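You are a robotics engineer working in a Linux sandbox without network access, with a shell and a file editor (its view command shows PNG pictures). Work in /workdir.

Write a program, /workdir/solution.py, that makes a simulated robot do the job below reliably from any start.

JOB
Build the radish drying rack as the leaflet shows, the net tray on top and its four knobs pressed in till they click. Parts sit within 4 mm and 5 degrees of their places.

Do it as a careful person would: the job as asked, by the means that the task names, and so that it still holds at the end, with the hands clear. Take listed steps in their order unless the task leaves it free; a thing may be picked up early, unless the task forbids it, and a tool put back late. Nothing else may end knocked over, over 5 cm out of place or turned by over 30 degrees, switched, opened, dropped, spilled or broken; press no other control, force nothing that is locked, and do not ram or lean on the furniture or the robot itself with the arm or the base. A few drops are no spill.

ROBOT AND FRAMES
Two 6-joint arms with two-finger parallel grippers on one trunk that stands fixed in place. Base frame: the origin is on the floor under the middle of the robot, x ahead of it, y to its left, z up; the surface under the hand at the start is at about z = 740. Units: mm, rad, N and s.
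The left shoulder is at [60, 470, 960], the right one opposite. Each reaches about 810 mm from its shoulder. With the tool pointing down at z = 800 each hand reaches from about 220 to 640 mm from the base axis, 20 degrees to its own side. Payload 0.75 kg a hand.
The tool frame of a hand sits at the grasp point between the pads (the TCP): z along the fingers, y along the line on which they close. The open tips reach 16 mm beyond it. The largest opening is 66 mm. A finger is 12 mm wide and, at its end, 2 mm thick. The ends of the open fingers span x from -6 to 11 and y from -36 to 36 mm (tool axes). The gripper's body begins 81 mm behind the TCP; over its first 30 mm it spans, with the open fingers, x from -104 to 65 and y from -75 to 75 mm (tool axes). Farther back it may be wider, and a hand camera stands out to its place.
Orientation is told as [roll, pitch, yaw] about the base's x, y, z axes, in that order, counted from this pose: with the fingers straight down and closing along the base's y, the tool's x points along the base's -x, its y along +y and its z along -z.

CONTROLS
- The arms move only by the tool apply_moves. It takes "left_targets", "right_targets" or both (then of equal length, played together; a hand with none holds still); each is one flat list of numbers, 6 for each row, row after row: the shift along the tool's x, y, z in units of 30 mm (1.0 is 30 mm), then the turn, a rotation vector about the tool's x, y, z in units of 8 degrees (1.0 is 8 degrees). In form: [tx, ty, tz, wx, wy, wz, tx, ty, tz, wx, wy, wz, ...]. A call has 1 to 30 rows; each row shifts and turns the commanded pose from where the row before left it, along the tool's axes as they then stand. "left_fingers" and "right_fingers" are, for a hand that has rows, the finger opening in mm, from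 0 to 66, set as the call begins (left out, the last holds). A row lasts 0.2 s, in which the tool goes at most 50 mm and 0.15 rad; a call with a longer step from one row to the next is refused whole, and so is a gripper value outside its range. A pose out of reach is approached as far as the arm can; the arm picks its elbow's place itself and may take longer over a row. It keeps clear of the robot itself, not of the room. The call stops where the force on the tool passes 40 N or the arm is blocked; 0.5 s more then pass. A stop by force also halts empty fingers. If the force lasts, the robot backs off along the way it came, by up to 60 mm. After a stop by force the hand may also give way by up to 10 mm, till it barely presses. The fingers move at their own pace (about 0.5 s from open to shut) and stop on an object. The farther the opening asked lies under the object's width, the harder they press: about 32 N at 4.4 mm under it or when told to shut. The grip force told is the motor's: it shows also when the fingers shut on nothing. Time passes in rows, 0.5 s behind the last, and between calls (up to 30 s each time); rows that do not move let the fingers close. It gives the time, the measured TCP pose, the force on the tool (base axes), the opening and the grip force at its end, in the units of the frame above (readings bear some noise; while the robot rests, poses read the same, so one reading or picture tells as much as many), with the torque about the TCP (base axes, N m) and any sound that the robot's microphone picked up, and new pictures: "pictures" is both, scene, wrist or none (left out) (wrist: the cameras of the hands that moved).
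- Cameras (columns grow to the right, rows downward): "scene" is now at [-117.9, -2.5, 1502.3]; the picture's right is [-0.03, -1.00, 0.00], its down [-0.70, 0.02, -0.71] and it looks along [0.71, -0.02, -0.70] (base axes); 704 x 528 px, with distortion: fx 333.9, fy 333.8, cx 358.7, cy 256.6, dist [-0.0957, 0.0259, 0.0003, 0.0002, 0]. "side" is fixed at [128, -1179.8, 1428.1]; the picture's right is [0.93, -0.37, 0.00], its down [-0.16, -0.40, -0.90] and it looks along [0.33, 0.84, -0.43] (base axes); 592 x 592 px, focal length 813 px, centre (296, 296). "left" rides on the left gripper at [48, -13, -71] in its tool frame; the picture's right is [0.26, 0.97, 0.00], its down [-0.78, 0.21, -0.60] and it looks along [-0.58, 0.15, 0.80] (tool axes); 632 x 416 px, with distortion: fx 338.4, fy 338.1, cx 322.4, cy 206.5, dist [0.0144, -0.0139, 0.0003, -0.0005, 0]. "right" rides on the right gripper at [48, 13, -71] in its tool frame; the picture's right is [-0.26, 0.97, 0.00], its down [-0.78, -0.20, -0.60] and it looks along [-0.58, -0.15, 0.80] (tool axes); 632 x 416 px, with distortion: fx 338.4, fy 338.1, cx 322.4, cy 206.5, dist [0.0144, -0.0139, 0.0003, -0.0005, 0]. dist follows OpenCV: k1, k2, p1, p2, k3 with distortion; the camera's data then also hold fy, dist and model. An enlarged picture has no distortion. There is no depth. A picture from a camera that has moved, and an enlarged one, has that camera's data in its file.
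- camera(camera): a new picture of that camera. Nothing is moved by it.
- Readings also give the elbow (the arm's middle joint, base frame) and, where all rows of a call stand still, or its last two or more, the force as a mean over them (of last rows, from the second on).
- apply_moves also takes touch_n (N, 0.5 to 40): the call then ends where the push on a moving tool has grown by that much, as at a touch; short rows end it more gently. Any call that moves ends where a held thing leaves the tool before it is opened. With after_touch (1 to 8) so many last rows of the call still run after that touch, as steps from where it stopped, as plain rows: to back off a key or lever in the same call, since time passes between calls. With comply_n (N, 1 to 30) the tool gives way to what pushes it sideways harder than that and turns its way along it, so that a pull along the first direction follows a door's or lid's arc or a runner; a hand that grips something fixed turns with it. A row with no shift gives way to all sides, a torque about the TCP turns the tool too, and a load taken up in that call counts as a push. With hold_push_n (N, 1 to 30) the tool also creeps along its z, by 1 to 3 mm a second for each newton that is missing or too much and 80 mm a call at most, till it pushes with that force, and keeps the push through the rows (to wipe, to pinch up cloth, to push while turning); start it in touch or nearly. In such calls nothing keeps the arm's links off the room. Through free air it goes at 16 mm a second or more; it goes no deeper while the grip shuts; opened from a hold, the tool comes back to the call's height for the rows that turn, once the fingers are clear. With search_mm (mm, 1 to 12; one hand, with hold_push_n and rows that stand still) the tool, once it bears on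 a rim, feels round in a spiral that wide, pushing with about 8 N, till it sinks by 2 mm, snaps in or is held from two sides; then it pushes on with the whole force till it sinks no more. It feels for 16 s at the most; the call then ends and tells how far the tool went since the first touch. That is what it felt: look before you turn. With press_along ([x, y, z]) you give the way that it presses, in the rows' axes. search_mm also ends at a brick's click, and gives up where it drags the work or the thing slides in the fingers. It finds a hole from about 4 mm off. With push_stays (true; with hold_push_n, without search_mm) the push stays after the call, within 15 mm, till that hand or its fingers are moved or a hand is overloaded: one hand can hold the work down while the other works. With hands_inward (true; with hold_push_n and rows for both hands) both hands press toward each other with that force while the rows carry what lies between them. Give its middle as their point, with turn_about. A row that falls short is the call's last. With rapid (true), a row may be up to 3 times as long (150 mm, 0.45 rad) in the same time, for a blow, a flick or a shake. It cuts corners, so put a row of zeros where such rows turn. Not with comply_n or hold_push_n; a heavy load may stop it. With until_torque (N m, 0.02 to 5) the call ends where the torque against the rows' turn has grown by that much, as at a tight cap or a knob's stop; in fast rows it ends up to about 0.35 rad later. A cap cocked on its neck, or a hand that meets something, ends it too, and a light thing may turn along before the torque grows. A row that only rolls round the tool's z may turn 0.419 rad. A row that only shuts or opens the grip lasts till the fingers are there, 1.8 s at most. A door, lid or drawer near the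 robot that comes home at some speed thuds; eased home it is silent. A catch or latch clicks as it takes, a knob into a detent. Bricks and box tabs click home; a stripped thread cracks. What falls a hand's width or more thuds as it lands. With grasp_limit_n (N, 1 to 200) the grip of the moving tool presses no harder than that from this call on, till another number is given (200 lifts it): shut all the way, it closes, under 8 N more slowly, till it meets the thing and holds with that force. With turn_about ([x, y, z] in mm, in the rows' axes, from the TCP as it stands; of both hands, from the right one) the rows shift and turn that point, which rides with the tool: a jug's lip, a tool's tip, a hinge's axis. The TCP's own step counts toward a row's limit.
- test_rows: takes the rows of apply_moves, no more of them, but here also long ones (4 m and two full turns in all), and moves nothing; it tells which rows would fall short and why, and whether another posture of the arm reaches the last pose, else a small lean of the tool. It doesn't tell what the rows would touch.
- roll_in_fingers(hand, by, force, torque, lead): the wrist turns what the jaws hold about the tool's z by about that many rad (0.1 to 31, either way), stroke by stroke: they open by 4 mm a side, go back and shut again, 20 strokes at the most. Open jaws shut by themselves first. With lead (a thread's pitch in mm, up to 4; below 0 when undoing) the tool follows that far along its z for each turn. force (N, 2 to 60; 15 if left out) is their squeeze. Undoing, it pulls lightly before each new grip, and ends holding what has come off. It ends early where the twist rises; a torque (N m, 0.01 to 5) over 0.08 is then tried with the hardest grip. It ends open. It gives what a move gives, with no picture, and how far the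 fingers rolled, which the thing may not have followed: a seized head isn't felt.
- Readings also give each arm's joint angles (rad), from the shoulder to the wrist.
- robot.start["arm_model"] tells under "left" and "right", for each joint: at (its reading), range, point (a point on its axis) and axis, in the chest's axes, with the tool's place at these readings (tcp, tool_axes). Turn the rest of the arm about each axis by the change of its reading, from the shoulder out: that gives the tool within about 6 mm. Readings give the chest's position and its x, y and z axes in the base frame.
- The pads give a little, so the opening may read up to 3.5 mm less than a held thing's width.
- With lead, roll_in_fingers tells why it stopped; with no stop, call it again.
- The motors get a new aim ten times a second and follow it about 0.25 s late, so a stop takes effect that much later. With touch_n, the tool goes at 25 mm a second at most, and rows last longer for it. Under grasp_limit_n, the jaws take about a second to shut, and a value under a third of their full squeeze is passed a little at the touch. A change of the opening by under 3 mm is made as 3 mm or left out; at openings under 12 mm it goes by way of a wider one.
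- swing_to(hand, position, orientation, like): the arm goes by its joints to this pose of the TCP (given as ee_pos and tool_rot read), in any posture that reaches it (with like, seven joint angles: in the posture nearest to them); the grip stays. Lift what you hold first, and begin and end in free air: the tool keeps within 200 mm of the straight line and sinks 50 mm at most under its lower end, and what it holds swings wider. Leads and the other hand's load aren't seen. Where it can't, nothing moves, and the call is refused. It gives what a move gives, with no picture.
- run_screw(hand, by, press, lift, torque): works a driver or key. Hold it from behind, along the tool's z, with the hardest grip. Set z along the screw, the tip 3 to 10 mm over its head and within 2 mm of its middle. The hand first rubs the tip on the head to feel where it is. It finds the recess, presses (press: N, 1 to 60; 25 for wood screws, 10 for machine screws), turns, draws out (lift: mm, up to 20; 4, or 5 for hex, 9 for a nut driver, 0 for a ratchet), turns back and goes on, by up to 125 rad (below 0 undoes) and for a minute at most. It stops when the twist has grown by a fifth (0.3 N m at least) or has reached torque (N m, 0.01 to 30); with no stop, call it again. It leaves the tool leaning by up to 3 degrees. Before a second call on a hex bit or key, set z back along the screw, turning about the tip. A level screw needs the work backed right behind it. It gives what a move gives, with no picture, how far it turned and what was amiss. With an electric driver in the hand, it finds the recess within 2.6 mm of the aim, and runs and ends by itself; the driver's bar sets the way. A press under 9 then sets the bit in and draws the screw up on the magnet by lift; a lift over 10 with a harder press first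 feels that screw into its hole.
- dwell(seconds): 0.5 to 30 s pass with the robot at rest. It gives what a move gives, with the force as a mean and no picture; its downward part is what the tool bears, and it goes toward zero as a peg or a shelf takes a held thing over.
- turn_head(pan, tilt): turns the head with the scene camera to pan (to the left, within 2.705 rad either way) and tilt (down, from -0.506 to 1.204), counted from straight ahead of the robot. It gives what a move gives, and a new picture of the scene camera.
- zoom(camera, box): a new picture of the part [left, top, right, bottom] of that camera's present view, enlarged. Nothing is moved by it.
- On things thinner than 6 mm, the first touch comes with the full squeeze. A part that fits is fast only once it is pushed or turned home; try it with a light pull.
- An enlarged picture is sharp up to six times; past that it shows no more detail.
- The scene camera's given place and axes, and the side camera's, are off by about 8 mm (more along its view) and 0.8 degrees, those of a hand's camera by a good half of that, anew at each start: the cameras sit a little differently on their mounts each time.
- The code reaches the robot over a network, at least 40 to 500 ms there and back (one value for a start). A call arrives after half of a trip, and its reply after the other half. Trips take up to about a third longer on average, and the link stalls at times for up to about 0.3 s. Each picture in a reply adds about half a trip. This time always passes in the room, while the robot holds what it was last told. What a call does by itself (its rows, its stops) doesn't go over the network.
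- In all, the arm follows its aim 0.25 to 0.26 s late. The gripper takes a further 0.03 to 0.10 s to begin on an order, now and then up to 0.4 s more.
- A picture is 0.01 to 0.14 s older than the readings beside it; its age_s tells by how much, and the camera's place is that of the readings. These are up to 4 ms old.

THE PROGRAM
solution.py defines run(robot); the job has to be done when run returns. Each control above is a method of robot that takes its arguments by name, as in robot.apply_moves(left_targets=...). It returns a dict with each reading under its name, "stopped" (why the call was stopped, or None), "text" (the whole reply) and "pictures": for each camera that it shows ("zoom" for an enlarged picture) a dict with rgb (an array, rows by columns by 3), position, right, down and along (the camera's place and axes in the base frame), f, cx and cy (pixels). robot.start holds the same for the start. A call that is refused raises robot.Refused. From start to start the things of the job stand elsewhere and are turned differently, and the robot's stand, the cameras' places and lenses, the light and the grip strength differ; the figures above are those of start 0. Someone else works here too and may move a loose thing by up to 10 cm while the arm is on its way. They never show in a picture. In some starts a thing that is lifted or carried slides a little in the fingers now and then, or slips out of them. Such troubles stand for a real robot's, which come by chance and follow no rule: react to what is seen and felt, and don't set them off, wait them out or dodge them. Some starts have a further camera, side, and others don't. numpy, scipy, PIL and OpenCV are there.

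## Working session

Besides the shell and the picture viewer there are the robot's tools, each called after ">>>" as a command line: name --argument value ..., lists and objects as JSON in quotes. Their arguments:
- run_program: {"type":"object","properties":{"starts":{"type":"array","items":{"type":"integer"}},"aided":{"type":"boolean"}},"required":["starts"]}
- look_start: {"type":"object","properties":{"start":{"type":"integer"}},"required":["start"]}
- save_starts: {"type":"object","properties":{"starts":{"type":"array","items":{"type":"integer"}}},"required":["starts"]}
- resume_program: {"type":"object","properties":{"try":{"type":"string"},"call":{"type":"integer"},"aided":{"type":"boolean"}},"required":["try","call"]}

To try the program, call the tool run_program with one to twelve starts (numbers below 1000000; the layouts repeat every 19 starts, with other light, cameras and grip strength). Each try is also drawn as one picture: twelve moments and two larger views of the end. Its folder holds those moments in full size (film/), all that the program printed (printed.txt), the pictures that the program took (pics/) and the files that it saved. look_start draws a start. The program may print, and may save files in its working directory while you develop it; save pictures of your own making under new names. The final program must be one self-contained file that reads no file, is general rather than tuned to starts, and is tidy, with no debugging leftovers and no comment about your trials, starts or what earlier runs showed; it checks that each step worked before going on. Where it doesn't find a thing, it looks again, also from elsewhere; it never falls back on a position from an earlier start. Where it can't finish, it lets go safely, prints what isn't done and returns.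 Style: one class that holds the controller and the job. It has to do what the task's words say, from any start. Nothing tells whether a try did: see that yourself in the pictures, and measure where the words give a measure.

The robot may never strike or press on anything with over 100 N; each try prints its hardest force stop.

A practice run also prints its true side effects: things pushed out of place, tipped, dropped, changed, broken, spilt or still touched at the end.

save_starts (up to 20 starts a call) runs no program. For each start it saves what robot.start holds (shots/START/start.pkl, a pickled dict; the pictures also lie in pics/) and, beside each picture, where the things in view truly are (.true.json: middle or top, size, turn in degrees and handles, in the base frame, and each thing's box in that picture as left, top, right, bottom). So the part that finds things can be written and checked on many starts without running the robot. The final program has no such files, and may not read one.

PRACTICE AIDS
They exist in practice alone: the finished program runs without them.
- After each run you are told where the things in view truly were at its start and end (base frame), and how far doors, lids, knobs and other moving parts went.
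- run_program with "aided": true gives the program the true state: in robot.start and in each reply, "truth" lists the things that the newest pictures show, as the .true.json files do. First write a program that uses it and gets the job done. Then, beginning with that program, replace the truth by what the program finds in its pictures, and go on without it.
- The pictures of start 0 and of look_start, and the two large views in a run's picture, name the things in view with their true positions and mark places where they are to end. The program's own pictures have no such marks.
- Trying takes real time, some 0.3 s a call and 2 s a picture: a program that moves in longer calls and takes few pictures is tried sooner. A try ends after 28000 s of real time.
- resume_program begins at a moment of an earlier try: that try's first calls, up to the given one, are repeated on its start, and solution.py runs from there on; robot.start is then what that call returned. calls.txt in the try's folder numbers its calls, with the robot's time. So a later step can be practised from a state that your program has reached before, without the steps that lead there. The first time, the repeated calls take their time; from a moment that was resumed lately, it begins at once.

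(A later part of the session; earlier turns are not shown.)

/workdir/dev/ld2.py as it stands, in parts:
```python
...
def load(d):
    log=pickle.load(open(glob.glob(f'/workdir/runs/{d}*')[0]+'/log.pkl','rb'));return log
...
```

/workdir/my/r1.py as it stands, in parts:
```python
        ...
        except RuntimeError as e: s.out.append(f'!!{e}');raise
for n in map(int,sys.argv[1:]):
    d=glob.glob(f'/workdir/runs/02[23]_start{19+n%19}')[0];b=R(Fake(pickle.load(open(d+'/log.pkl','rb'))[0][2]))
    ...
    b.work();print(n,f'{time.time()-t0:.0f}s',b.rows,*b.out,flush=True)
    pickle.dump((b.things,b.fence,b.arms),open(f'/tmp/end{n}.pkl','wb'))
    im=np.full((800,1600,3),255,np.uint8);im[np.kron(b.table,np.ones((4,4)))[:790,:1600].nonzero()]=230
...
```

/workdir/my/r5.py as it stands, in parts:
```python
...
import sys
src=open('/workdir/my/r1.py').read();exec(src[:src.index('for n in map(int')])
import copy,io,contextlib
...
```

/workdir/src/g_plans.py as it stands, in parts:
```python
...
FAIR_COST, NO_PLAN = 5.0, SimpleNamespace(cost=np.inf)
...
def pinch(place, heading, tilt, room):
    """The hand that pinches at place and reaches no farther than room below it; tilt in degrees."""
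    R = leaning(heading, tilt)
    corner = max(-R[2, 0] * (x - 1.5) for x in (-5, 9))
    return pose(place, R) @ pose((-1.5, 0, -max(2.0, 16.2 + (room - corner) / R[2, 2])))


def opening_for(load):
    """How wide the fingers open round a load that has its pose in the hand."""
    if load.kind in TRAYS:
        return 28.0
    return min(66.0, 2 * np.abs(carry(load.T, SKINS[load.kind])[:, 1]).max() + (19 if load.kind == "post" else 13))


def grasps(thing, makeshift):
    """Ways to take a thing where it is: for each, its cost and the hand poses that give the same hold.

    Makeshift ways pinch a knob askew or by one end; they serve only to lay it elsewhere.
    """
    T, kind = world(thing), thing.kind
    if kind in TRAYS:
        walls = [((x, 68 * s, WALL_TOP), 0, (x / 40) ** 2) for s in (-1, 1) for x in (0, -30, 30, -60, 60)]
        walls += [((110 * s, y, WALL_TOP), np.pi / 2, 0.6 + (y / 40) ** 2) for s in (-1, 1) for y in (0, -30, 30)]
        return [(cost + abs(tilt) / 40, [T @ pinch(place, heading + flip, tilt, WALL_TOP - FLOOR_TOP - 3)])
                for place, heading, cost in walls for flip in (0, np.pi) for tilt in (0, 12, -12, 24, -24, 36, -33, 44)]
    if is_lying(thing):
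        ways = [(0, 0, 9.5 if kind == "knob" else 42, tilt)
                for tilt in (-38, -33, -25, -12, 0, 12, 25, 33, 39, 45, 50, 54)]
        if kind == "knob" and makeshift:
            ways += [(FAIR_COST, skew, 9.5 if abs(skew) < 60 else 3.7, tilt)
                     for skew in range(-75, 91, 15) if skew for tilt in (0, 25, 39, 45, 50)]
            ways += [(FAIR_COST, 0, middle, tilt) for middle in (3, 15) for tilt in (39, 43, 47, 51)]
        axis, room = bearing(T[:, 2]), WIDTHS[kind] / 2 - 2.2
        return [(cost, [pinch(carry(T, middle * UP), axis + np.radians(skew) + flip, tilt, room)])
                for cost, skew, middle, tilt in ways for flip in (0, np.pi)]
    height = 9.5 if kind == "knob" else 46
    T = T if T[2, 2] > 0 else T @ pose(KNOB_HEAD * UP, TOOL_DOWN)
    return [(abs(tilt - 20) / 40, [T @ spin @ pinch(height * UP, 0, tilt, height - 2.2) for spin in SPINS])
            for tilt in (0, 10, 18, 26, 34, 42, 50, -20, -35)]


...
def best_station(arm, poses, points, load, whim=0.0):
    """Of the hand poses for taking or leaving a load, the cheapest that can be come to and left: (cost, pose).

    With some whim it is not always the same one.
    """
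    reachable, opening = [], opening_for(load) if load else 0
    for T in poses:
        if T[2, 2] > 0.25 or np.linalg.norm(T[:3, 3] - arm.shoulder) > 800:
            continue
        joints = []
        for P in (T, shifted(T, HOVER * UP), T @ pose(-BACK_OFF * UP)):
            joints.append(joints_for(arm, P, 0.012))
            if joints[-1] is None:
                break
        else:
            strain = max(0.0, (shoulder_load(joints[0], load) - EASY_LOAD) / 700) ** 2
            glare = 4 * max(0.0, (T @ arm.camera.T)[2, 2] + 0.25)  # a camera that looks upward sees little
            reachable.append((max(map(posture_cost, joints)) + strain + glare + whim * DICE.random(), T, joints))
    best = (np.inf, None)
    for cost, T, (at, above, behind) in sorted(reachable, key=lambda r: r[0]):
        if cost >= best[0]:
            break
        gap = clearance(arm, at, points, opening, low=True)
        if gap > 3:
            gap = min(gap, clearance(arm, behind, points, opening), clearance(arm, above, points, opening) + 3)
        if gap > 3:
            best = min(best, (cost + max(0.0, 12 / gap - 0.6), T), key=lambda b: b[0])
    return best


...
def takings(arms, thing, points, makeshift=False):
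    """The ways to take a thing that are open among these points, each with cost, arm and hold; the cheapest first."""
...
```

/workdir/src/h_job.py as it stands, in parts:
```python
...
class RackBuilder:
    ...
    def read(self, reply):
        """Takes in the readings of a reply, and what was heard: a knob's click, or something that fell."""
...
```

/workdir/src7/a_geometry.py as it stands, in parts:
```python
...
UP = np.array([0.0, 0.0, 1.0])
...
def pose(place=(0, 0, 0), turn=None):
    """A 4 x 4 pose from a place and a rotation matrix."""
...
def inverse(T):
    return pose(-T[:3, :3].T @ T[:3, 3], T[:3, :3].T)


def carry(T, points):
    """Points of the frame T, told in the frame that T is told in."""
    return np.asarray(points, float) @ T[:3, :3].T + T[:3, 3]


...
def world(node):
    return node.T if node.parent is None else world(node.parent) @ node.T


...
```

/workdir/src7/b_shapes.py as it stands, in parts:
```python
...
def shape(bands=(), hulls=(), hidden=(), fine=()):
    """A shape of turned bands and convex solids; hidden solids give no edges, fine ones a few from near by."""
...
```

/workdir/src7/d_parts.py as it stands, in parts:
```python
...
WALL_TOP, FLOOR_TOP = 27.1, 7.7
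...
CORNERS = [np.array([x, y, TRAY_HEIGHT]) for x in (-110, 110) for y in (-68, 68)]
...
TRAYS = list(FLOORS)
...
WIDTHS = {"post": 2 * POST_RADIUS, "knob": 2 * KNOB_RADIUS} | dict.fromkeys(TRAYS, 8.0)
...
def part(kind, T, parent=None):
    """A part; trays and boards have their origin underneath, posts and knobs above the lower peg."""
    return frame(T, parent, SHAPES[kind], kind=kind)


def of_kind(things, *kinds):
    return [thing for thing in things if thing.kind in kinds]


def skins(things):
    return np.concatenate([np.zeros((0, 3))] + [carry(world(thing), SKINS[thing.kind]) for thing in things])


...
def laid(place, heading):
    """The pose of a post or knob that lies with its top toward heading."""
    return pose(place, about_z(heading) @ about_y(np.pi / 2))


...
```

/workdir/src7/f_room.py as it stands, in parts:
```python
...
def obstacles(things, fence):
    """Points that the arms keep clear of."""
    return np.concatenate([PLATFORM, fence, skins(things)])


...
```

```bash
cd /workdir; grep -n "MOVE\|!!!\|survey\|HEARD\|PUT\|NOT\|NO ROOM" runs/076_start124/dbg.txt | cut -c1-210 | head -56; cut -c1-170 my/r5_post.txt
```

```text
1:[6 1252s] survey {} drip tray 460,-20,0; board 420,-268,0; board 519,181,-0; knob 424,73,20 built 14
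2:[6 1252s] !!! a knob is out of reach < fill_corner<advance<advance
3:[10 1258s] survey {} drip tray 460,-20,0; board 420,-268,0; board 519,181,0; knob 424,73,20 built 14
4:[10 1258s] MOVE net tray 460.1 -19.9 920.0 -> 450.0 380.0 740.0 left cost 2.0 tilt-in-hand 24
17:[46 1318s] survey {} net tray 449,380,0; drip tray 460,-20,0; board 420,-268,0; board 519,181,-0; knob 424,73,20 built 10
18:[46 1318s] MOVE post 528.8 89.6 862.0 -> 300.6 -280.2 756.0 right cost 4.6 tilt-in-hand 50
37:[81 1376s] MOVE post 393.2 90.8 862.0 -> 348.7 -274.9 756.0 right cost 1.8 tilt-in-hand 34
101:[197 1505s] !!! the post does not go into its place < leave<leave<move<move<lay_aside<take_off<advance
102:[202 1513s] survey {} net tray 449,380,0; drip tray 460,-20,0; board 421,-267,-0; board 519,181,-0; knob 424,73,20 built 8
103:[202 1513s] PUT BACK post
116:[225 1546s] MOVE post 527.1 -130.4 862.0 -> 396.2 -269.2 756.0 right cost 1.2 tilt-in-hand 18
153:[291 1622s] MOVE post 391.0 -129.9 862.0 -> 442.8 -264.2 756.0 right cost 1.1 tilt-in-hand 10
172:[323 1664s] MOVE slatted tray 460.3 -20.1 830.0 -> 470.0 -480.0 740.0 right cost 1.3 tilt-in-hand 0
185:[360 1715s] survey {} net tray 449,380,0; slatted tray 469,-480,-0; drip tray 460,-20,-0; board 419,-267,0; board 519,181,0; knob 424,73,20 built 5
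186:[360 1715s] MOVE post 528.7 89.5 772.0 -> 490.8 -259.9 756.0 right cost 5.0 tilt-in-hand 50
205:[397 1773s] MOVE post 392.5 90.9 772.0 -> 537.7 -256.5 756.0 right cost 1.6 tilt-in-hand 26
224:[432 1824s] MOVE post 526.3 -130.5 772.0 -> 399.6 170.8 756.0 right cost 4.6 tilt-in-hand 50
252:[480 1883s] MOVE post 391.3 -129.7 772.0 -> 448.9 175.8 756.0 left cost 2.0 tilt-in-hand 34
271:[521 1946s] MOVE post 400.9 172.0 756.3 -> 528.5 89.1 772.0 left cost 1.2 tilt-in-hand 18
292:[556 1994s] MOVE post 450.1 175.7 756.3 -> 391.4 89.8 772.0 left cost 0.9 tilt-in-hand 18
313:[592 2034s] MOVE post 299.4 -280.2 756.0 -> 526.5 -130.0 772.0 right cost 1.3 tilt-in-hand 10
343:[644 2100s] MOVE post 347.4 -273.6 756.0 -> 389.9 -130.1 772.0 right cost 1.1 tilt-in-hand 10
364:[683 2149s] survey {} net tray 449,380,0; slatted tray 469,-480,0; drip tray 459,-21,0; board 420,-266,0; board 521,181,-0; knob 423,72,20 built 5
365:[683 2149s] MOVE slatted tray 468.6 -480.2 740.0 -> 458.8 -20.6 830.0 right cost 1.2 tilt-in-hand 0
372:[696 2176s] !!! the slatted tray slipped out of the right hand < send<drive<travel<leave<leave<move<move
373:[702 2183s] survey {} net tray 449,380,0; slatted tray 503,-480,-0; drip tray 459,-21,0; board 420,-266,0; board 521,181,-0; knob 423,72,20 built 5
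374:[702 2183s] MOVE slatted tray 503.3 -480.0 740.0 -> 458.8 -20.6 830.0 right cost 1.3 tilt-in-hand 0
411:[771 2266s] survey {} net tray 449,380,0; drip tray 459,-21,0; board 420,-266,0; board 521,181,-0; knob 423,72,20 built 6
412:[771 2266s] MOVE post 395.8 -268.7 756.0 -> 527.5 88.7 862.0 right cost 4.6 tilt-in-hand 50
433:[809 2327s] MOVE post 443.7 -263.6 756.0 -> 391.7 89.3 862.0 right cost 1.8 tilt-in-hand 26
452:[845 2375s] !!! the post cannot be set down as it is held < leave<leave<move<move<fill_corner<advance<advance
453:[852 2395s] survey {} net tray 449,380,0; drip tray 459,-21,-0; board 419,-266,0; board 521,181,-0; knob 423,72,20 built 7
454:[852 2395s] MOVE post 576.5 -806.9 1019.6 -> 526.6 -131.2 862.0 right cost 0.4 tilt-in-hand 20
469:[876 2437s] MOVE post 490.9 -259.7 756.0 -> 391.1 89.1 861.9 right cost 1.7 tilt-in-hand 34
500:[933 2510s] MOVE post 539.2 -255.5 756.0 -> 389.9 -131.1 861.7 right cost 0.9 tilt-in-hand 18
522:[974 2563s] survey {} net tray 449,380,0; drip tray 459,-21,0; board 421,-266,0; board 521,181,-0; knob 422,72,20 built 10
523:[974 2563s] MOVE net tray 449.1 380.0 740.0 -> 459.0 -21.0 920.0 left cost 2.0 tilt-in-hand 24
542:[1016 2630s] survey {} drip tray 459,-21,0; board 421,-266,0; board 521,181,0; knob 422,72,20 built 14
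543:[1016 2630s] !!! a knob is out of reach < fill_corner<advance<advance
544:[1020 2636s] survey {} drip tray 459,-21,0; board 421,-266,0; board 521,181,0; knob 423,72,20 built 14
545:[1020 2636s] !!! a knob is out of reach < fill_corner<advance<advance
546:[1024 2643s] survey {} drip tray 459,-21,0; board 421,-266,0; board 521,181,0; knob 423,72,20 built 14
547:[1024 2643s] !!! a knob is out of reach < fill_corner<advance<advance
548:[1028 2649s] survey {} drip tray 459,-21,0; board 421,-266,0; board 521,181,0; knob 422,72,20 built 14
549:[1028 2649s] !!! a knob is out of reach < fill_corner<advance<advance
550:[1032 2656s] survey {} drip tray 459,-21,0; board 421,-266,0; board 521,181,0; knob 423,72,20 built 14
551:[1032 2656s] !!! a knob is out of reach < fill_corner<advance<advance
552:[1036 2662s] survey {} drip tray 459,-21,0; board 421,-266,0; board 521,181,0; knob 422,72,20 built 14
553:[1036 2662s] !!! a knob is out of reach < fill_corner<advance<advance
554:[1040 2669s] survey {} drip tray 459,-21,0; board 421,-266,-0; board 521,181,0; knob 422,72,20 built 14
555:[1040 2669s] !!! a knob is out of reach < fill_corner<advance<advance
556:[1044 2676s] survey {} drip tray 459,-21,0; board 421,-266,0; board 521,181,0; knob 423,72,20 built 14
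557:[1044 2676s] !!! a knob is out of reach < fill_corner<advance<advance
558:[1048 2682s] survey {} drip tray 459,-21,0; board 421,-266,0; board 521,181,0; knob 422,72,20 built 14
559:[1048 2682s] !!! a knob is out of reach < fill_corner<advance<advance
0 0 free [659. 181.] r665 h139 gap 13 FAIL ts, net tray, knobs (a post is out of reach). p:L2.3(8.6>13.4) p:R2.1 p:R1.2 s@450,560:L1.1 p:L1.4 p:L1.1 p:R1.7 p:R1.6 p:L1.4 
0 1 free [ 628. -229.] r616 h177 gap 17 OK p:R1.8 n:R4.2(10.3>13.5) 1s
0 2 touch [556. 274.] r533 h267 gap 2 OK p@450,560:L1.1 p:L1.5 n:R4.2(10.3>13.5) 2s
0 3 slat [514.  24.] r635 h133 gap 18 OK p:L3.9 n:R4.2(10.3>13.5) 1s
0 4 free [599. 255.] r580 h182 gap 54 OK p:L2.2(11.8>13.4) p:R2.1 p:R1.2 s@450,560:L1.1 p@350,200:L2.1 s:L1.1 p:L1.6 p:L2.7(13.4>8.6) p:R1.7 p:R1.1 n:R4.2(10.3>13.5) 8s
0 5 drip [495.  88.] r578 h235 gap 21 OK p:L2.2(11.8>13.4) p:R2.1 p:R1.2 s@450,560:L1.1 p@330,180:L2.9 s:L1.1 p:L1.6 p:L2.7(13.4>8.6) p:R1.7 p:R1.1 n:R4.2(10.3>13.5) 8s
1 0 free [652.  82.] r707 h197 gap 14 FAIL ts, net tray, knobs (a post is out of reach). p:R1.4 p:R1.9 p:R1.0 s@450,380:L5.7(13.9>12.0) p:R5.6(13.6>11.2) p:R1.4 p:R1.6 p:
1 1 free [ 696. -117.] r727 h155 gap 16 FAIL ts, net tray, knobs (a post is out of reach). p:L2.3 p:R1.4 p:R1.1 s@450,380:L5.7(13.9>12.0) p:R5.3(13.6>10.8) p:R1.5 p:R2.2 
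1 2 touch [ 721. -244.] r698 h195 gap 2 FAIL ts, net tray, knobs (a post is out of reach). p:L2.3 p:R1.4 p:R1.1 s@450,380:L5.7(13.9>12.0) p:R5.3(13.6>10.8) p:R1.5 p:R2.2 
1 3 slat [ 536. -152.] r572 h130 gap 1 OK p:L2.3 p:R1.7 p:R1.1 s@450,380:L5.7(13.9>12.0) p:R2.9 s:L5.7(12.0>13.9) p:L2.3 p:R1.4 p:R1.8 p:R0.9 n:R2.0 8s
1 4 free [422.   8.] r587 h215 gap 4 OK p:R1.8 n:R2.0 2s
1 5 drip [ 567. -114.] r619 h138 gap 34 FAIL ts, net tray, knobs (a post is out of reach). p:L2.3 p:R1.4 p:R1.1 s@450,380:L5.7(13.9>12.0) p:R5.3(13.6>10.8) p:R1.5 p:R2.2 
2 0 free [337.  95.] r466 h210 gap 12 OK p:L2.1 n:R1.2 1s
2 1 free [600.  38.] r691 h181 gap 47 FAIL ts, net tray, knobs (a post is out of reach). p:L1.0 p:R1.6 p:L3.0 s@450,380:L1.7 p:L1.3 p:L1.5 p:R1.2 p:L4.6 p:L1.1 p:L1.0 p:R
2 2 touch [384. 126.] r472 h264 gap 2 OK p@450,380:L2.3 p:L1.4 n:R1.2 2s
2 3 slat [426.  37.] r566 h147 gap 8 OK p:L1.0 p:R1.6 p:L3.0 s@450,380:L2.0 p:L2.3 s:L1.7 p:L1.4 p:L1.2 p:R1.1 p:L2.5 n:R1.2 8s
2 4 free [ 313. -203.] r368 h92 gap 14 FAIL ts, net tray, knobs (a post is out of reach). p:L1.2 p:L1.3 p:R1.1 s@450,380:L1.7 p:L1.3 p:L1.5 p:R1.2 p:L4.6 p:L1.1 p:L1.0 p:
2 5 drip [436.  38.] r572 h165 gap 17 FAIL ts, net tray, knobs (a post is out of reach). p:L1.2 p:L1.3 p:R1.1 s@450,380:L1.7 p:L1.3 p:L1.5 p:R1.2 p:L4.6 p:L1.1 p:L1.0 p:R
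3 0 free [341.  95.] r468 h226 gap 3 OK p:L1.8 p:L2.9 p:L1.1 s@470,460:L1.1 p:L1.6 p:L1.0 p:L3.3 p:R1.0 p:R4.1 p:L2.2 p:L1.1 p:R1.8 p:R0.9 s:L1.1 p:L2.0 p:L0.9 p:L3.3 p:L
3 1 free [263.  92.] r428 h126 gap 59 OK p:L1.8 p:L2.9 p:L1.1 s@470,460:L1.1 p@290,140:R4.4(12.3>13.3) s:L1.1 p:L1.9 p:L1.1 p:L3.2 p:L1.1 n:R3.0 8s
3 2 touch [724.  -0.] r813 h105 gap 2 FAIL ts, net tray, knobs (a post is out of reach). p:L1.8 p:L1.1 p:L1.1 s@470,460:L1.1 p:L1.6 p:L1.0 p:L3.3 p:R1.0 p:L2.1 p:L1.1 p:R
3 3 slat [427. 111.] r513 h165 gap 4 OK p@470,460:L3.7 p:L1.6 n:R3.0 2s
3 4 free [645.  -0.] r750 h91 gap 47 FAIL ts, net tray, knobs (a post is out of reach). p:L1.8 p:L1.1 p:L1.1 s@470,460:L1.1 p:L1.6 p:L1.0 p:L3.3 p:R1.0 p:L2.1 p:L1.1 p:R1
3 5 drip [471.  78.] r567 h215 gap 24 OK p:L1.1 p:L2.9 p:L1.1 s@470,460:L1.1 p@290,140:L2.3 s:L1.1 p:L3.6 p:L1.1 p:L3.2 p:L1.1 n:R3.0 7s
4 0 free [646. 145.] r669 h200 gap 65 OK p:R2.3 p:R1.3 p:R1.1 s@470,480:L1.1 p:L1.1 p:L5.3 p:L1.1 s:L1.1 p:L1.0 p:R3.3 p:R1.0 p:R0.9 n:R1.9 8s
4 1 free [564. -85.] r633 h240 gap 9 FAIL ts, net tray, knobs (a post is out of reach). p:L1.1 p:R2.3 p:R1.1 s@470,480:L1.1 p:L1.1 p:R2.5 p:R1.3 p:R1.4 p:L1.1 p:L1.0 p:R1
4 2 touch [337. 132.] r436 h192 gap 2 OK p:L1.8 n:R1.9 1s
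4 3 slat [506.  70.] r599 h259 gap 4 OK p:L1.1 p:R1.1 p:R1.1 s@470,480:L1.1 p:R2.3 s:L1.1 p:L1.1 p:R3.3 p:R1.0 p:R0.9 n:R1.9 7s
4 4 free [560. 198.] r569 h171 gap 38 OK p:R2.3 p:R1.3 p:R1.1 s@470,480:L1.1 p:L3.2 s:L1.1 p:L1.1 p:R3.3 p:R1.0 p:R0.9 n:R1.9 7s
4 5 drip [461. 112.] r537 h181 gap 10 FAIL ts, net tray, knobs (a post is out of reach). p:L1.1 p:R2.3 p:R1.1 s@470,480:L1.1 p:L1.1 p:R2.5 p:R1.3 p:R1.4 p:L1.1 p:L1.0 p:R
5 0 free [412. 179.] r456 h244 gap 4 OK p@470,460:L3.2 p:L1.3 n:R2.2 2s
5 1 free [614. 208.] r612 h245 gap 18 FAIL ts, net tray, knobs (a post is out of reach). p:L2.0(8.3>13.4) p:R1.6 p:R1.1 s@470,460:L1.5 p:L1.2 p:R3.2(13.4>11.8) p:R1.6 p:R
5 2 touch [ 376. -233.] r394 h233 gap 2 OK p:R1.6 n:R2.2 1s
5 3 slat [502. -16.] r633 h135 gap 31 OK p:L1.9(10.9>13.4) p:R4.0 p:R1.1 s@470,460:L1.5 p:L1.2 s:L1.5 p:L1.3 p:L2.5(13.4>8.3) p:R1.5 p:R0.9 n:R2.2 7s
5 4 free [678.  60.] r741 h94 gap 95 FAIL ts, net tray, knobs (a post is out of reach). p:L2.0(8.3>13.4) p:R1.6 p:R1.1 s@470,460:L1.5 p:L1.2 p:R3.2(13.4>11.8) p:R1.6 p:R1
5 5 drip [480.  86.] r568 h149 gap 6 OK p:L2.0(8.3>13.4) p:R1.6 p:R1.1 s@470,460:L1.5 p@330,140:L8.3 s:L1.5 p:L1.6 p:L2.6(13.4>8.3) p:R1.5 p:R0.9 n:R2.2 8s
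6 0 free [714. -96.] r753 h135 gap 3 FAIL ts, net tray, knobs (a post is out of reach). p:L1.8 p:R1.7 p:R1.1 s@450,380:L4.8(14.1>12.1) p:L1.9 p:R2.1 p:R3.6 p:R1.2 p:L1.8 
6 1 free [695. -96.] r737 h90 gap 2 FAIL ts, net tray, knobs (a post is out of reach). p:L1.8 p:R1.7 p:R1.1 s@450,380:L4.8(14.1>12.1) p:L1.9 p:R2.1 p:R3.6 p:R1.2 p:L1.8 p
6 2 touch [ 696. -251.] r672 h201 gap 3 FAIL ts, net tray, knobs (a post is out of reach). p:L1.8 p:R1.7 p:R2.5 s@450,380:L4.8(14.1>12.1) p:L1.9 p:R2.1 p:R3.6 p:R1.2 p:L1
6 3 slat [532.  24.] r649 h158 gap 14 OK p:L1.8 p:R1.7 p:R2.5 s@450,380:L4.9(14.1>12.1) p:L1.9 s:L4.8(12.1>14.1) p:L1.8 p:L1.0 p:R2.3 p:R0.9 n:R2.6 7s
6 4 free [ 410. -104.] r506 h179 gap 50 OK p:R1.6 n:R2.6 1s
6 5 drip [567. -54.] r655 h239 gap 30 OK p:L1.8 p:R1.7 p:R2.5 s@450,380:L4.8(14.1>12.1) p:L1.9 p:R2.1 p:R3.6 p:R1.2 p:R3.8 p:L1.8 p:L1.0 p:R2.9 p:R0.9 s:L4.8(12.1>14.1) p
7 0 free [357. -66.] r500 h134 gap 12 OK p:R1.8 n:R1.9 1s
7 1 free [361. -98.] r478 h185 gap 2 OK p:R3.3 n:R1.9 1s
7 2 touch [378. -66.] r514 h231 gap 3 FAIL ts, net tray, knobs (a post is out of reach). p:L2.6 p:R2.4 p:R1.3 s@470,460:L1.5 p:L1.2 p:R2.2 p:R1.3 p:R1.2 p:L1.2 p:R1.9 p:R
7 3 slat [470.  25.] r605 h230 gap 24 OK p@450,-520:R4.7 p:R4.4(9.5>13.5) n:R1.9 2s
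7 4 free [438. 291.] r418 h246 gap 6 OK p:L2.1 n:R1.9 1s
7 5 drip [440.  -6.] r599 h105 gap 8 FAIL ts, net tray, knobs (a post is out of reach). p:L2.6 p:R2.4 p:R1.3 s@470,460:L1.5 p:L1.2 p:R2.2 p:R1.3 p:R1.2 p:L1.2 p:R3.0 p:R1
8 0 free [341. 331.] r313 h138 gap 5 OK p:L1.4 n:R2.8 1s
8 1 free [499. 334.] r459 h185 gap 29 OK p:L1.9 n:R2.8 1s
8 2 touch [563. 191.] r575 h189 gap 3 OK p:L1.0 p:L1.9 p:L1.2 s@450,560:L0.9 p:L1.1 p:L3.0 p:L1.1 s:L0.9 p:L1.0 p:L1.0 p:L2.4 p:L1.0 n:R2.8 7s
8 3 slat [463.  91.] r552 h181 gap 1 OK p:L4.7 n:R2.8 1s
8 4 free [677. 268.] r649 h215 gap 28 OK p:L2.4 n:R2.8 1s
8 5 drip [427. 133.] r498 h108 gap 3 OK p:L1.0 p:L1.9 p:L1.2 s@450,560:L0.9 p@450,380:L1.7 s:L0.9 p:L1.4 p:L1.0 p:L2.7 p:L1.1 n:R2.8 6s
9 0 free [377.  41.] r533 h132 gap 41 OK p:L1.8 n:R2.7 1s
9 1 free [422.  28.] r571 h259 gap 12 FAIL ts, net tray, knobs (a post is out of reach). p:L1.4 p:L1.1 p:R1.7 s@450,560:L1.6(13.3>10.8) p:L1.3 p:L1.0 p:R1.6 p:L2.1 p:L1.3
9 2 touch [426. -56.] r552 h96 gap 3 FAIL ts, net tray, knobs (a post is out of reach). p:L1.4 p:L1.1 p:R1.7 s@450,560:L1.6(13.3>10.8) p:L1.3 p:L1.0 p:R1.6 p:L2.1 p:L1.3 
9 3 slat [542.  33.] r650 h240 gap 18 OK p:L1.4 p:L1.1 p:L2.0 p:R5.6 p:L1.4 p:L1.0 p:R1.7 p:L1.8 n:R2.7 5s
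9 4 free [ 565. -224.] r562 h169 gap 45 OK p:R1.6 n:R2.7 1s
9 5 drip [499.  20.] r628 h199 gap 3 OK p:L1.4 p:L1.1 p:R1.7 s@450,560:L1.6(13.3>10.8) p:L1.3 p:L1.0 p:R1.6 p:L2.1 p:R6.3 p:L1.3 p:L1.1 p:R1.6 p:R1.0 s:L1.6(10.8>13.3) p:
```

```bash
cd /workdir && cat > my/g3.py <<'EOF'
import sys,os
src=open('/workdir/my/r1.py').read();exec(src[:src.index('for n in map(int')])
import inspect
G=open('/workdir/src/g_plans.py').read()
def variant(*subs):
    s=G
    for a,b in subs: assert a in s,a;s=s.replace(a,b)
    exec(s,lib.__dict__)
def cases(kind,mode,N):
    out=[];rng=np.random.default_rng(1)
    while len(out)<N:
        n=rng.integers(19);things,fence,arms=pickle.load(open(f'/tmp/end{n}.pkl','rb'));base=of_kind(things,TRAYS[0])[0]
        keep=[base]+of_kind(things,'board');r=WIDTHS[kind]/2;half=29 if kind=='post' else 4
        tree=KDTree(np.r_[skins(keep),fence][:,:2]);p0=carry(base.T,CORNERS[rng.integers(4)])
        while True:
            h=rng.uniform(0,2*np.pi)
            if mode.startswith('in'):
                P=carry(base.T,(rng.uniform(-100,100),rng.uniform(-58,58),FLOOR_TOP+r));k=part(kind,laid(P,h)@pose(-half*UP))
                L=carry(inverse(base.T),skins([k]));gap=min((np.array([106,64])-np.abs(L[:,:2]).max(0)).min(),KDTree(np.array(CORNERS)[:,:2]).query(L[:,:2])[0].min()-13.4)
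                if 0<gap<(3 if mode=='intouch' else 99): break
            else:
                P=np.r_[p0[:2]+rng.normal(0,70,2),740+r];k=part(kind,laid(P,h)@pose(-half*UP));S=skins([k]);gap=tree.query(S[:,:2])[0].min()
                ins=[np.all(np.abs(carry(inverse(world(t)),S)[:,:2])<t.shape.high[:2]-(9.4 if t.kind in TRAYS else 0),1).any() for t in keep]
                if P[0]>240 and not any(ins) and 1.5<gap<(4 if mode=='touch' else 999): break
        out.append((arms,k,obstacles(keep,fence)))
    return out
OPEN=('(19 if load.kind == "post" else 13)','7')
TIGHT=[('if gap > 3:','if gap > 1:')]
POST=('        axis, room =','''        if kind == "post" and makeshift:
            ways += [(FAIR_COST, 0, m, t) for m in (3, 16, 29, 55) for t in (-35,-20,0,25,39,45,50,54)]
        axis, room =''')
SKEW=('        axis, room =','''        if kind == "post" and makeshift:
            ways += [(FAIR_COST, s, m, t) for s in (-30,-15,15,30) for m in (10, 48) for t in (0,25,39,45,50,54)]
        axis, room =''')
SIDE=('''        return [(cost, [pinch(carry(T, middle * UP), axis + np.radians(skew) + flip, tilt, room)])
                for cost, skew, middle, tilt in ways for flip in (0, np.pi)]''','''        return [(cost, [pose(carry(T, middle*UP)) @ pose(turn=Rotation.from_rotvec(np.radians(s)*T[:3,2]).as_matrix()) @ pinch(np.zeros(3), axis + np.radians(skew) + flip, tilt, room-abs(s)/5)])
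                for cost, skew, middle, tilt in ways for flip in (0, np.pi) for s in ((0,-20,20) if skew==0 else (0,))]''')
V={'now':[],'open':[OPEN],'tight':TIGHT,'both':[OPEN]+TIGHT,'post':[POST],'post+both':[POST,OPEN]+TIGHT,'all+side':[POST,OPEN,SIDE]+TIGHT}
kind=sys.argv[1]
C={m:cases(kind,m,40) for m in ('in','intouch','free','touch')}
for name,subs in V.items():
    if kind=='knob' and name.startswith('post'): continue
    variant(*subs);t0=time.time()
    print(kind,name,{m:sum(bool(lib.takings(a,k,p,True)) for a,k,p in c) for m,c in C.items()},'of 40 %.0fs'%(time.time()-t0),flush=True)
EOF
OMP_NUM_THREADS=1 timeout 560 python my/g3.py knob > /tmp/o1 2>&1 & cd /workdir; OMP_NUM_THREADS=1 timeout 560 python my/g3.py post; wait; cat /tmp/o1
```

```text
post now {'in': 27, 'intouch': 25, 'free': 22, 'touch': 15} of 40 3s
post open {'in': 29, 'intouch': 28, 'free': 28, 'touch': 15} of 40 3s
post tight {'in': 28, 'intouch': 27, 'free': 23, 'touch': 16} of 40 3s
post both {'in': 31, 'intouch': 33, 'free': 29, 'touch': 17} of 40 3s
post post {'in': 33, 'intouch': 36, 'free': 27, 'touch': 20} of 40 11s
post post+both {'in': 35, 'intouch': 38, 'free': 31, 'touch': 24} of 40 11s
post all+side {'in': 39, 'intouch': 39, 'free': 33, 'touch': 33} of 40 33s
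knob now {'in': 37, 'intouch': 26, 'free': 39, 'touch': 33} of 40 17s
knob open {'in': 37, 'intouch': 28, 'free': 39, 'touch': 34} of 40 18s
knob tight {'in': 37, 'intouch': 31, 'free': 39, 'touch': 34} of 40 18s
knob both {'in': 37, 'intouch': 33, 'free': 39, 'touch': 34} of 40 18s
knob all+side {'in': 38, 'intouch': 36, 'free': 39, 'touch': 34} of 40 27s
```

```bash
cd /workdir && ls && wc -l src/*.py && cat build.py && ls runs | tail -5
```

```text
all.txt
build.py
dev
my
pics
runs
shots
solution.py
src
src0
src1
src2
src3
src4
src5
src6
src7
start0
    19 src/0_head.py
   105 src/a_geometry.py
   127 src/b_shapes.py
   244 src/c_vision.py
   137 src/d_parts.py
   215 src/dd_search.py
   184 src/e_arms.py
    81 src/f_room.py
   199 src/g_plans.py
   831 src/h_job.py
  2142 total
import sys,glob
parts=sorted(glob.glob('/workdir/src/*.py'))
s=''.join(open(p).read() for p in parts)
for extra in sys.argv[1:]: s+='\n\n'+open(f'/workdir/dev/{extra}.py').read()
open('/workdir/solution.py','w').write(s.rstrip('\n')+'\n')
compile(s,'solution.py','exec');print(len(s.splitlines()),'lines')
075_start137
075_start138
075_start139
075_start140
076_start124
```

```bash
cd /workdir && cat src/g_plans.py
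```

```text
# ---------------------------------------------------------------- grips and plans

BACK_OFF, HOVER = 45.0, 30.0
SPINS = [pose(turn=about_z(angle)) for angle in np.radians(np.arange(0, 360, 15))]
TCP, FINGERTIP = np.zeros(3), np.array([6, 0, 16.2])
FAIR_COST, NO_PLAN = 5.0, SimpleNamespace(cost=np.inf)
DICE = np.random.default_rng(0)


def alike(kind, T):
    """The poses in which a part looks as it does at T."""
    return [T @ spin for spin in (SPINS[::12] if kind in TRAYS else SPINS)]


def pinch(place, heading, tilt, room):
    """The hand that pinches at place and reaches no farther than room below it; tilt in degrees."""
    R = leaning(heading, tilt)
    corner = max(-R[2, 0] * (x - 1.5) for x in (-5, 9))
    return pose(place, R) @ pose((-1.5, 0, -max(2.0, 16.2 + (room - corner) / R[2, 2])))


def opening_for(load):
    """How wide the fingers open round a load that has its pose in the hand."""
    if load.kind in TRAYS:
        return 28.0
    return min(66.0, 2 * np.abs(carry(load.T, SKINS[load.kind])[:, 1]).max() + (19 if load.kind == "post" else 13))


def grasps(thing, makeshift):
    """Ways to take a thing where it is: for each, its cost and the hand poses that give the same hold.

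    Makeshift ways pinch a knob askew or by one end; they serve only to lay it elsewhere.
    """
    T, kind = world(thing), thing.kind
    if kind in TRAYS:
        walls = [((x, 68 * s, WALL_TOP), 0, (x / 40) ** 2) for s in (-1, 1) for x in (0, -30, 30, -60, 60)]
        walls += [((110 * s, y, WALL_TOP), np.pi / 2, 0.6 + (y / 40) ** 2) for s in (-1, 1) for y in (0, -30, 30)]
        return [(cost + abs(tilt) / 40, [T @ pinch(place, heading + flip, tilt, WALL_TOP - FLOOR_TOP - 3)])
                for place, heading, cost in walls for flip in (0, np.pi) for tilt in (0, 12, -12, 24, -24, 36, -33, 44)]
    if is_lying(thing):
        ways = [(0, 0, 9.5 if kind == "knob" else 42, tilt)
                for tilt in (-38, -33, -25, -12, 0, 12, 25, 33, 39, 45, 50, 54)]
        if kind == "knob" and makeshift:
            ways += [(FAIR_COST, skew, 9.5 if abs(skew) < 60 else 3.7, tilt)
                     for skew in range(-75, 91, 15) if skew for tilt in (0, 25, 39, 45, 50)]
            ways += [(FAIR_COST, 0, middle, tilt) for middle in (3, 15) for tilt in (39, 43, 47, 51)]
        axis, room = bearing(T[:, 2]), WIDTHS[kind] / 2 - 2.2
        return [(cost, [pinch(carry(T, middle * UP), axis + np.radians(skew) + flip, tilt, room)])
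                for cost, skew, middle, tilt in ways for flip in (0, np.pi)]
    height = 9.5 if kind == "knob" else 46
    T = T if T[2, 2] > 0 else T @ pose(KNOB_HEAD * UP, TOOL_DOWN)
    return [(abs(tilt - 20) / 40, [T @ spin @ pinch(height * UP, 0, tilt, height - 2.2) for spin in SPINS])
            for tilt in (0, 10, 18, 26, 34, 42, 50, -20, -35)]


def posture_cost(q):
    """Grows near the joints' limits and with a twisted wrist; the roll needs room, as a part may lie a bit turned."""
    room = np.minimum(q - JOINT_LOW, JOINT_HIGH - q) / (1, 1, 1, 1, 1, 3)
    return (0.06 / (room + 0.04) + 200 * (0.035 - room).clip(0)).sum() + 0.3 * abs(q[3]) + 0.05 * abs(q[5])


def best_station(arm, poses, points, load, whim=0.0):
    """Of the hand poses for taking or leaving a load, the cheapest that can be come to and left: (cost, pose).

    With some whim it is not always the same one.
    """
    reachable, opening = [], opening_for(load) if load else 0
    for T in poses:
        if T[2, 2] > 0.25 or np.linalg.norm(T[:3, 3] - arm.shoulder) > 800:
            continue
        joints = []
        for P in (T, shifted(T, HOVER * UP), T @ pose(-BACK_OFF * UP)):
            joints.append(joints_for(arm, P, 0.012))
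            if joints[-1] is None:
                break
        else:
            strain = max(0.0, (shoulder_load(joints[0], load) - EASY_LOAD) / 700) ** 2
            glare = 4 * max(0.0, (T @ arm.camera.T)[2, 2] + 0.25)  # a camera that looks upward sees little
            reachable.append((max(map(posture_cost, joints)) + strain + glare + whim * DICE.random(), T, joints))
    best = (np.inf, None)
    for cost, T, (at, above, behind) in sorted(reachable, key=lambda r: r[0]):
        if cost >= best[0]:
            break
        gap = clearance(arm, at, points, opening, low=True)
        if gap > 3:
            gap = min(gap, clearance(arm, behind, points, opening), clearance(arm, above, points, opening) + 3)
        if gap > 3:
            best = min(best, (cost + max(0.0, 12 / gap - 0.6), T), key=lambda b: b[0])
    return best


def best_leaving(arm, kind, hold, goal, points, whim=0.0):
    """The cheapest hand pose for leaving a part at goal, given its pose in the hand: (cost, pose)."""
    return best_station(arm, [T @ inverse(hold) for T in alike(kind, goal)], points, part(kind, hold), whim)


def vantage(arm, T, points):
    """The hand pose above T from which the camera sees where the load is to go; drawn back for a slanting post."""
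    above = shifted(T, HOVER * UP)
    camera = above @ arm.camera.T
    _, down, ahead = carry(inverse(camera), (T @ arm.held.T)[:3, 3])
    behind = shifted(above, 1.3 * min(0, down + 0.55 * ahead) * unit(camera[:3, 2] * (1, 1, 0)))
    q = joints_for(arm, behind) if arm.held.kind == "post" else None
    return above if q is None or clearance(arm, q, points, arm.width, arm.held) < 6 else behind


def takings(arms, thing, points, makeshift=False):
    """The ways to take a thing that are open among these points, each with cost, arm and hold; the cheapest first."""
    holders = [arm for arm in arms if arm.held is thing]
    ways = [SimpleNamespace(cost=0.0, thing=thing, arm=arm, hold=thing.T) for arm in holders]
    for (cost, poses), arm in itertools.product([] if holders else grasps(thing, makeshift), arms):
        more, T = best_station(arm, poses, points, part(thing.kind, inverse(poses[0]) @ world(thing)))
        if T is not None:
            ways.append(SimpleNamespace(cost=cost + more, thing=thing, arm=arm, hold=inverse(T) @ world(thing)))
    return sorted(ways, key=lambda way: way.cost)


def best_move(ways, goal, points, whim=0.0):
    """Of the ways to take a thing, the cheapest for leaving it at goal; with some whim, not always the same one."""
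    best = NO_PLAN
    for way in ways:
        cost = way.cost + whim * DICE.random()
        if cost < best.cost:
            cost += best_leaving(way.arm, way.thing.kind, way.hold, goal, points)[0]
        if cost < best.cost:
            best = SimpleNamespace(**vars(way) | {"cost": cost})
    return best


def gap_around(T, points):
    """How far the points stay, seen from above, from a tray at T."""
    beyond = np.abs(carry(inverse(T), points)[:, :2]) - SHAPES[TRAYS[0]].high[:2]
    return np.linalg.norm(beyond.clip(0), axis=1).min(initial=1000)


def sweep(start, goal, step):
    """The poses of a tray that slides from start to goal by the shorter turn, step mm apart at its corners."""
    turn = wrap(2 * (bearing(goal[:, 0]) - bearing(start[:, 0]))) / 2
    shift = goal[:3, 3] - start[:3, 3]
    count = int((np.linalg.norm(shift) + 130 * abs(turn)) / step) + 2
    return [pose(start[:3, 3] + share * shift, about_z(share * turn) @ start[:3, :3])
            for share in np.linspace(0, 1, count)]


def in_the_way(poses, points, gap):
    """Whether a tray that goes through these poses comes nearer to the points than gap, and than it starts."""
    gaps = [gap_around(T, points) for T in poses]
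    return min(gaps) < min(gap, gaps[0] - 0.5) or gaps[-1] < gap


def best_slide(ways, goal, points):
    """Of the ways to take a tray, the cheapest for sliding it to goal."""
    best = NO_PLAN
    for way in ways:
        cost = way.cost
        for T in sweep(world(way.thing), goal, 50)[:0:-1]:
            if cost < best.cost:
                more = best_station(way.arm, [T @ inverse(way.hold)], points, part(way.thing.kind, way.hold))[0]
                cost = max(cost, way.cost + more)
        if cost < best.cost:
            best = SimpleNamespace(**vars(way) | {"cost": cost})
    return best


def site_cost(arms, T, points):
    """How awkward it is to build the rack at T among these points."""
    corners, gap = carry(T, CORNERS), gap_around(T, points)
    reach = np.min([np.linalg.norm((corners - arm.shoulder)[:, :2], axis=1) for arm in arms], axis=0).max()
    if gap < 8 or reach > 690:
        return np.inf
    return max(0, reach - 590) / 25 + max(0, 390 - corners[:, 0].min()) / 30 + max(0, 70 / gap - 1.5)


def building_costs(arms, T, ways, points):
    """The costs of bringing each tray, given the ways to take it, and each knob to a rack at T."""
    built = rack(T, len(TRAYS))
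    for kind in TRAYS[::-1]:
        level = built.index(of_kind(built, kind)[0])
        if kind in ways:
            bring = best_move if level else best_slide
            yield bring(ways[kind], world(built[level]), np.r_[points, skins(built[:level])]).cost
    hold = inverse(pinch(9.5 * UP, 0, 65, 9))
    for corner in CORNERS:
        goal = world(built[-1]) @ pose(corner)
        yield min(best_leaving(arm, "knob", hold, goal, np.r_[points, skins(built)])[0] for arm in arms)


def same_stand(A, B):
    """Whether trays at these poses stand alike."""
    return np.abs(np.sort(carry(A, CORNERS), 0) - np.sort(carry(B, CORNERS), 0)).max() < 15


def ordered_corners(tray):
    """A tray's corners, the two on the left first and of each two the far one first."""
    corners = sorted(CORNERS, key=lambda corner: -carry(world(tray), corner)[1])
    return [corner for two in (corners[:2], corners[2:])
            for corner in sorted(two, key=lambda corner: -carry(world(tray), corner)[0])]
```

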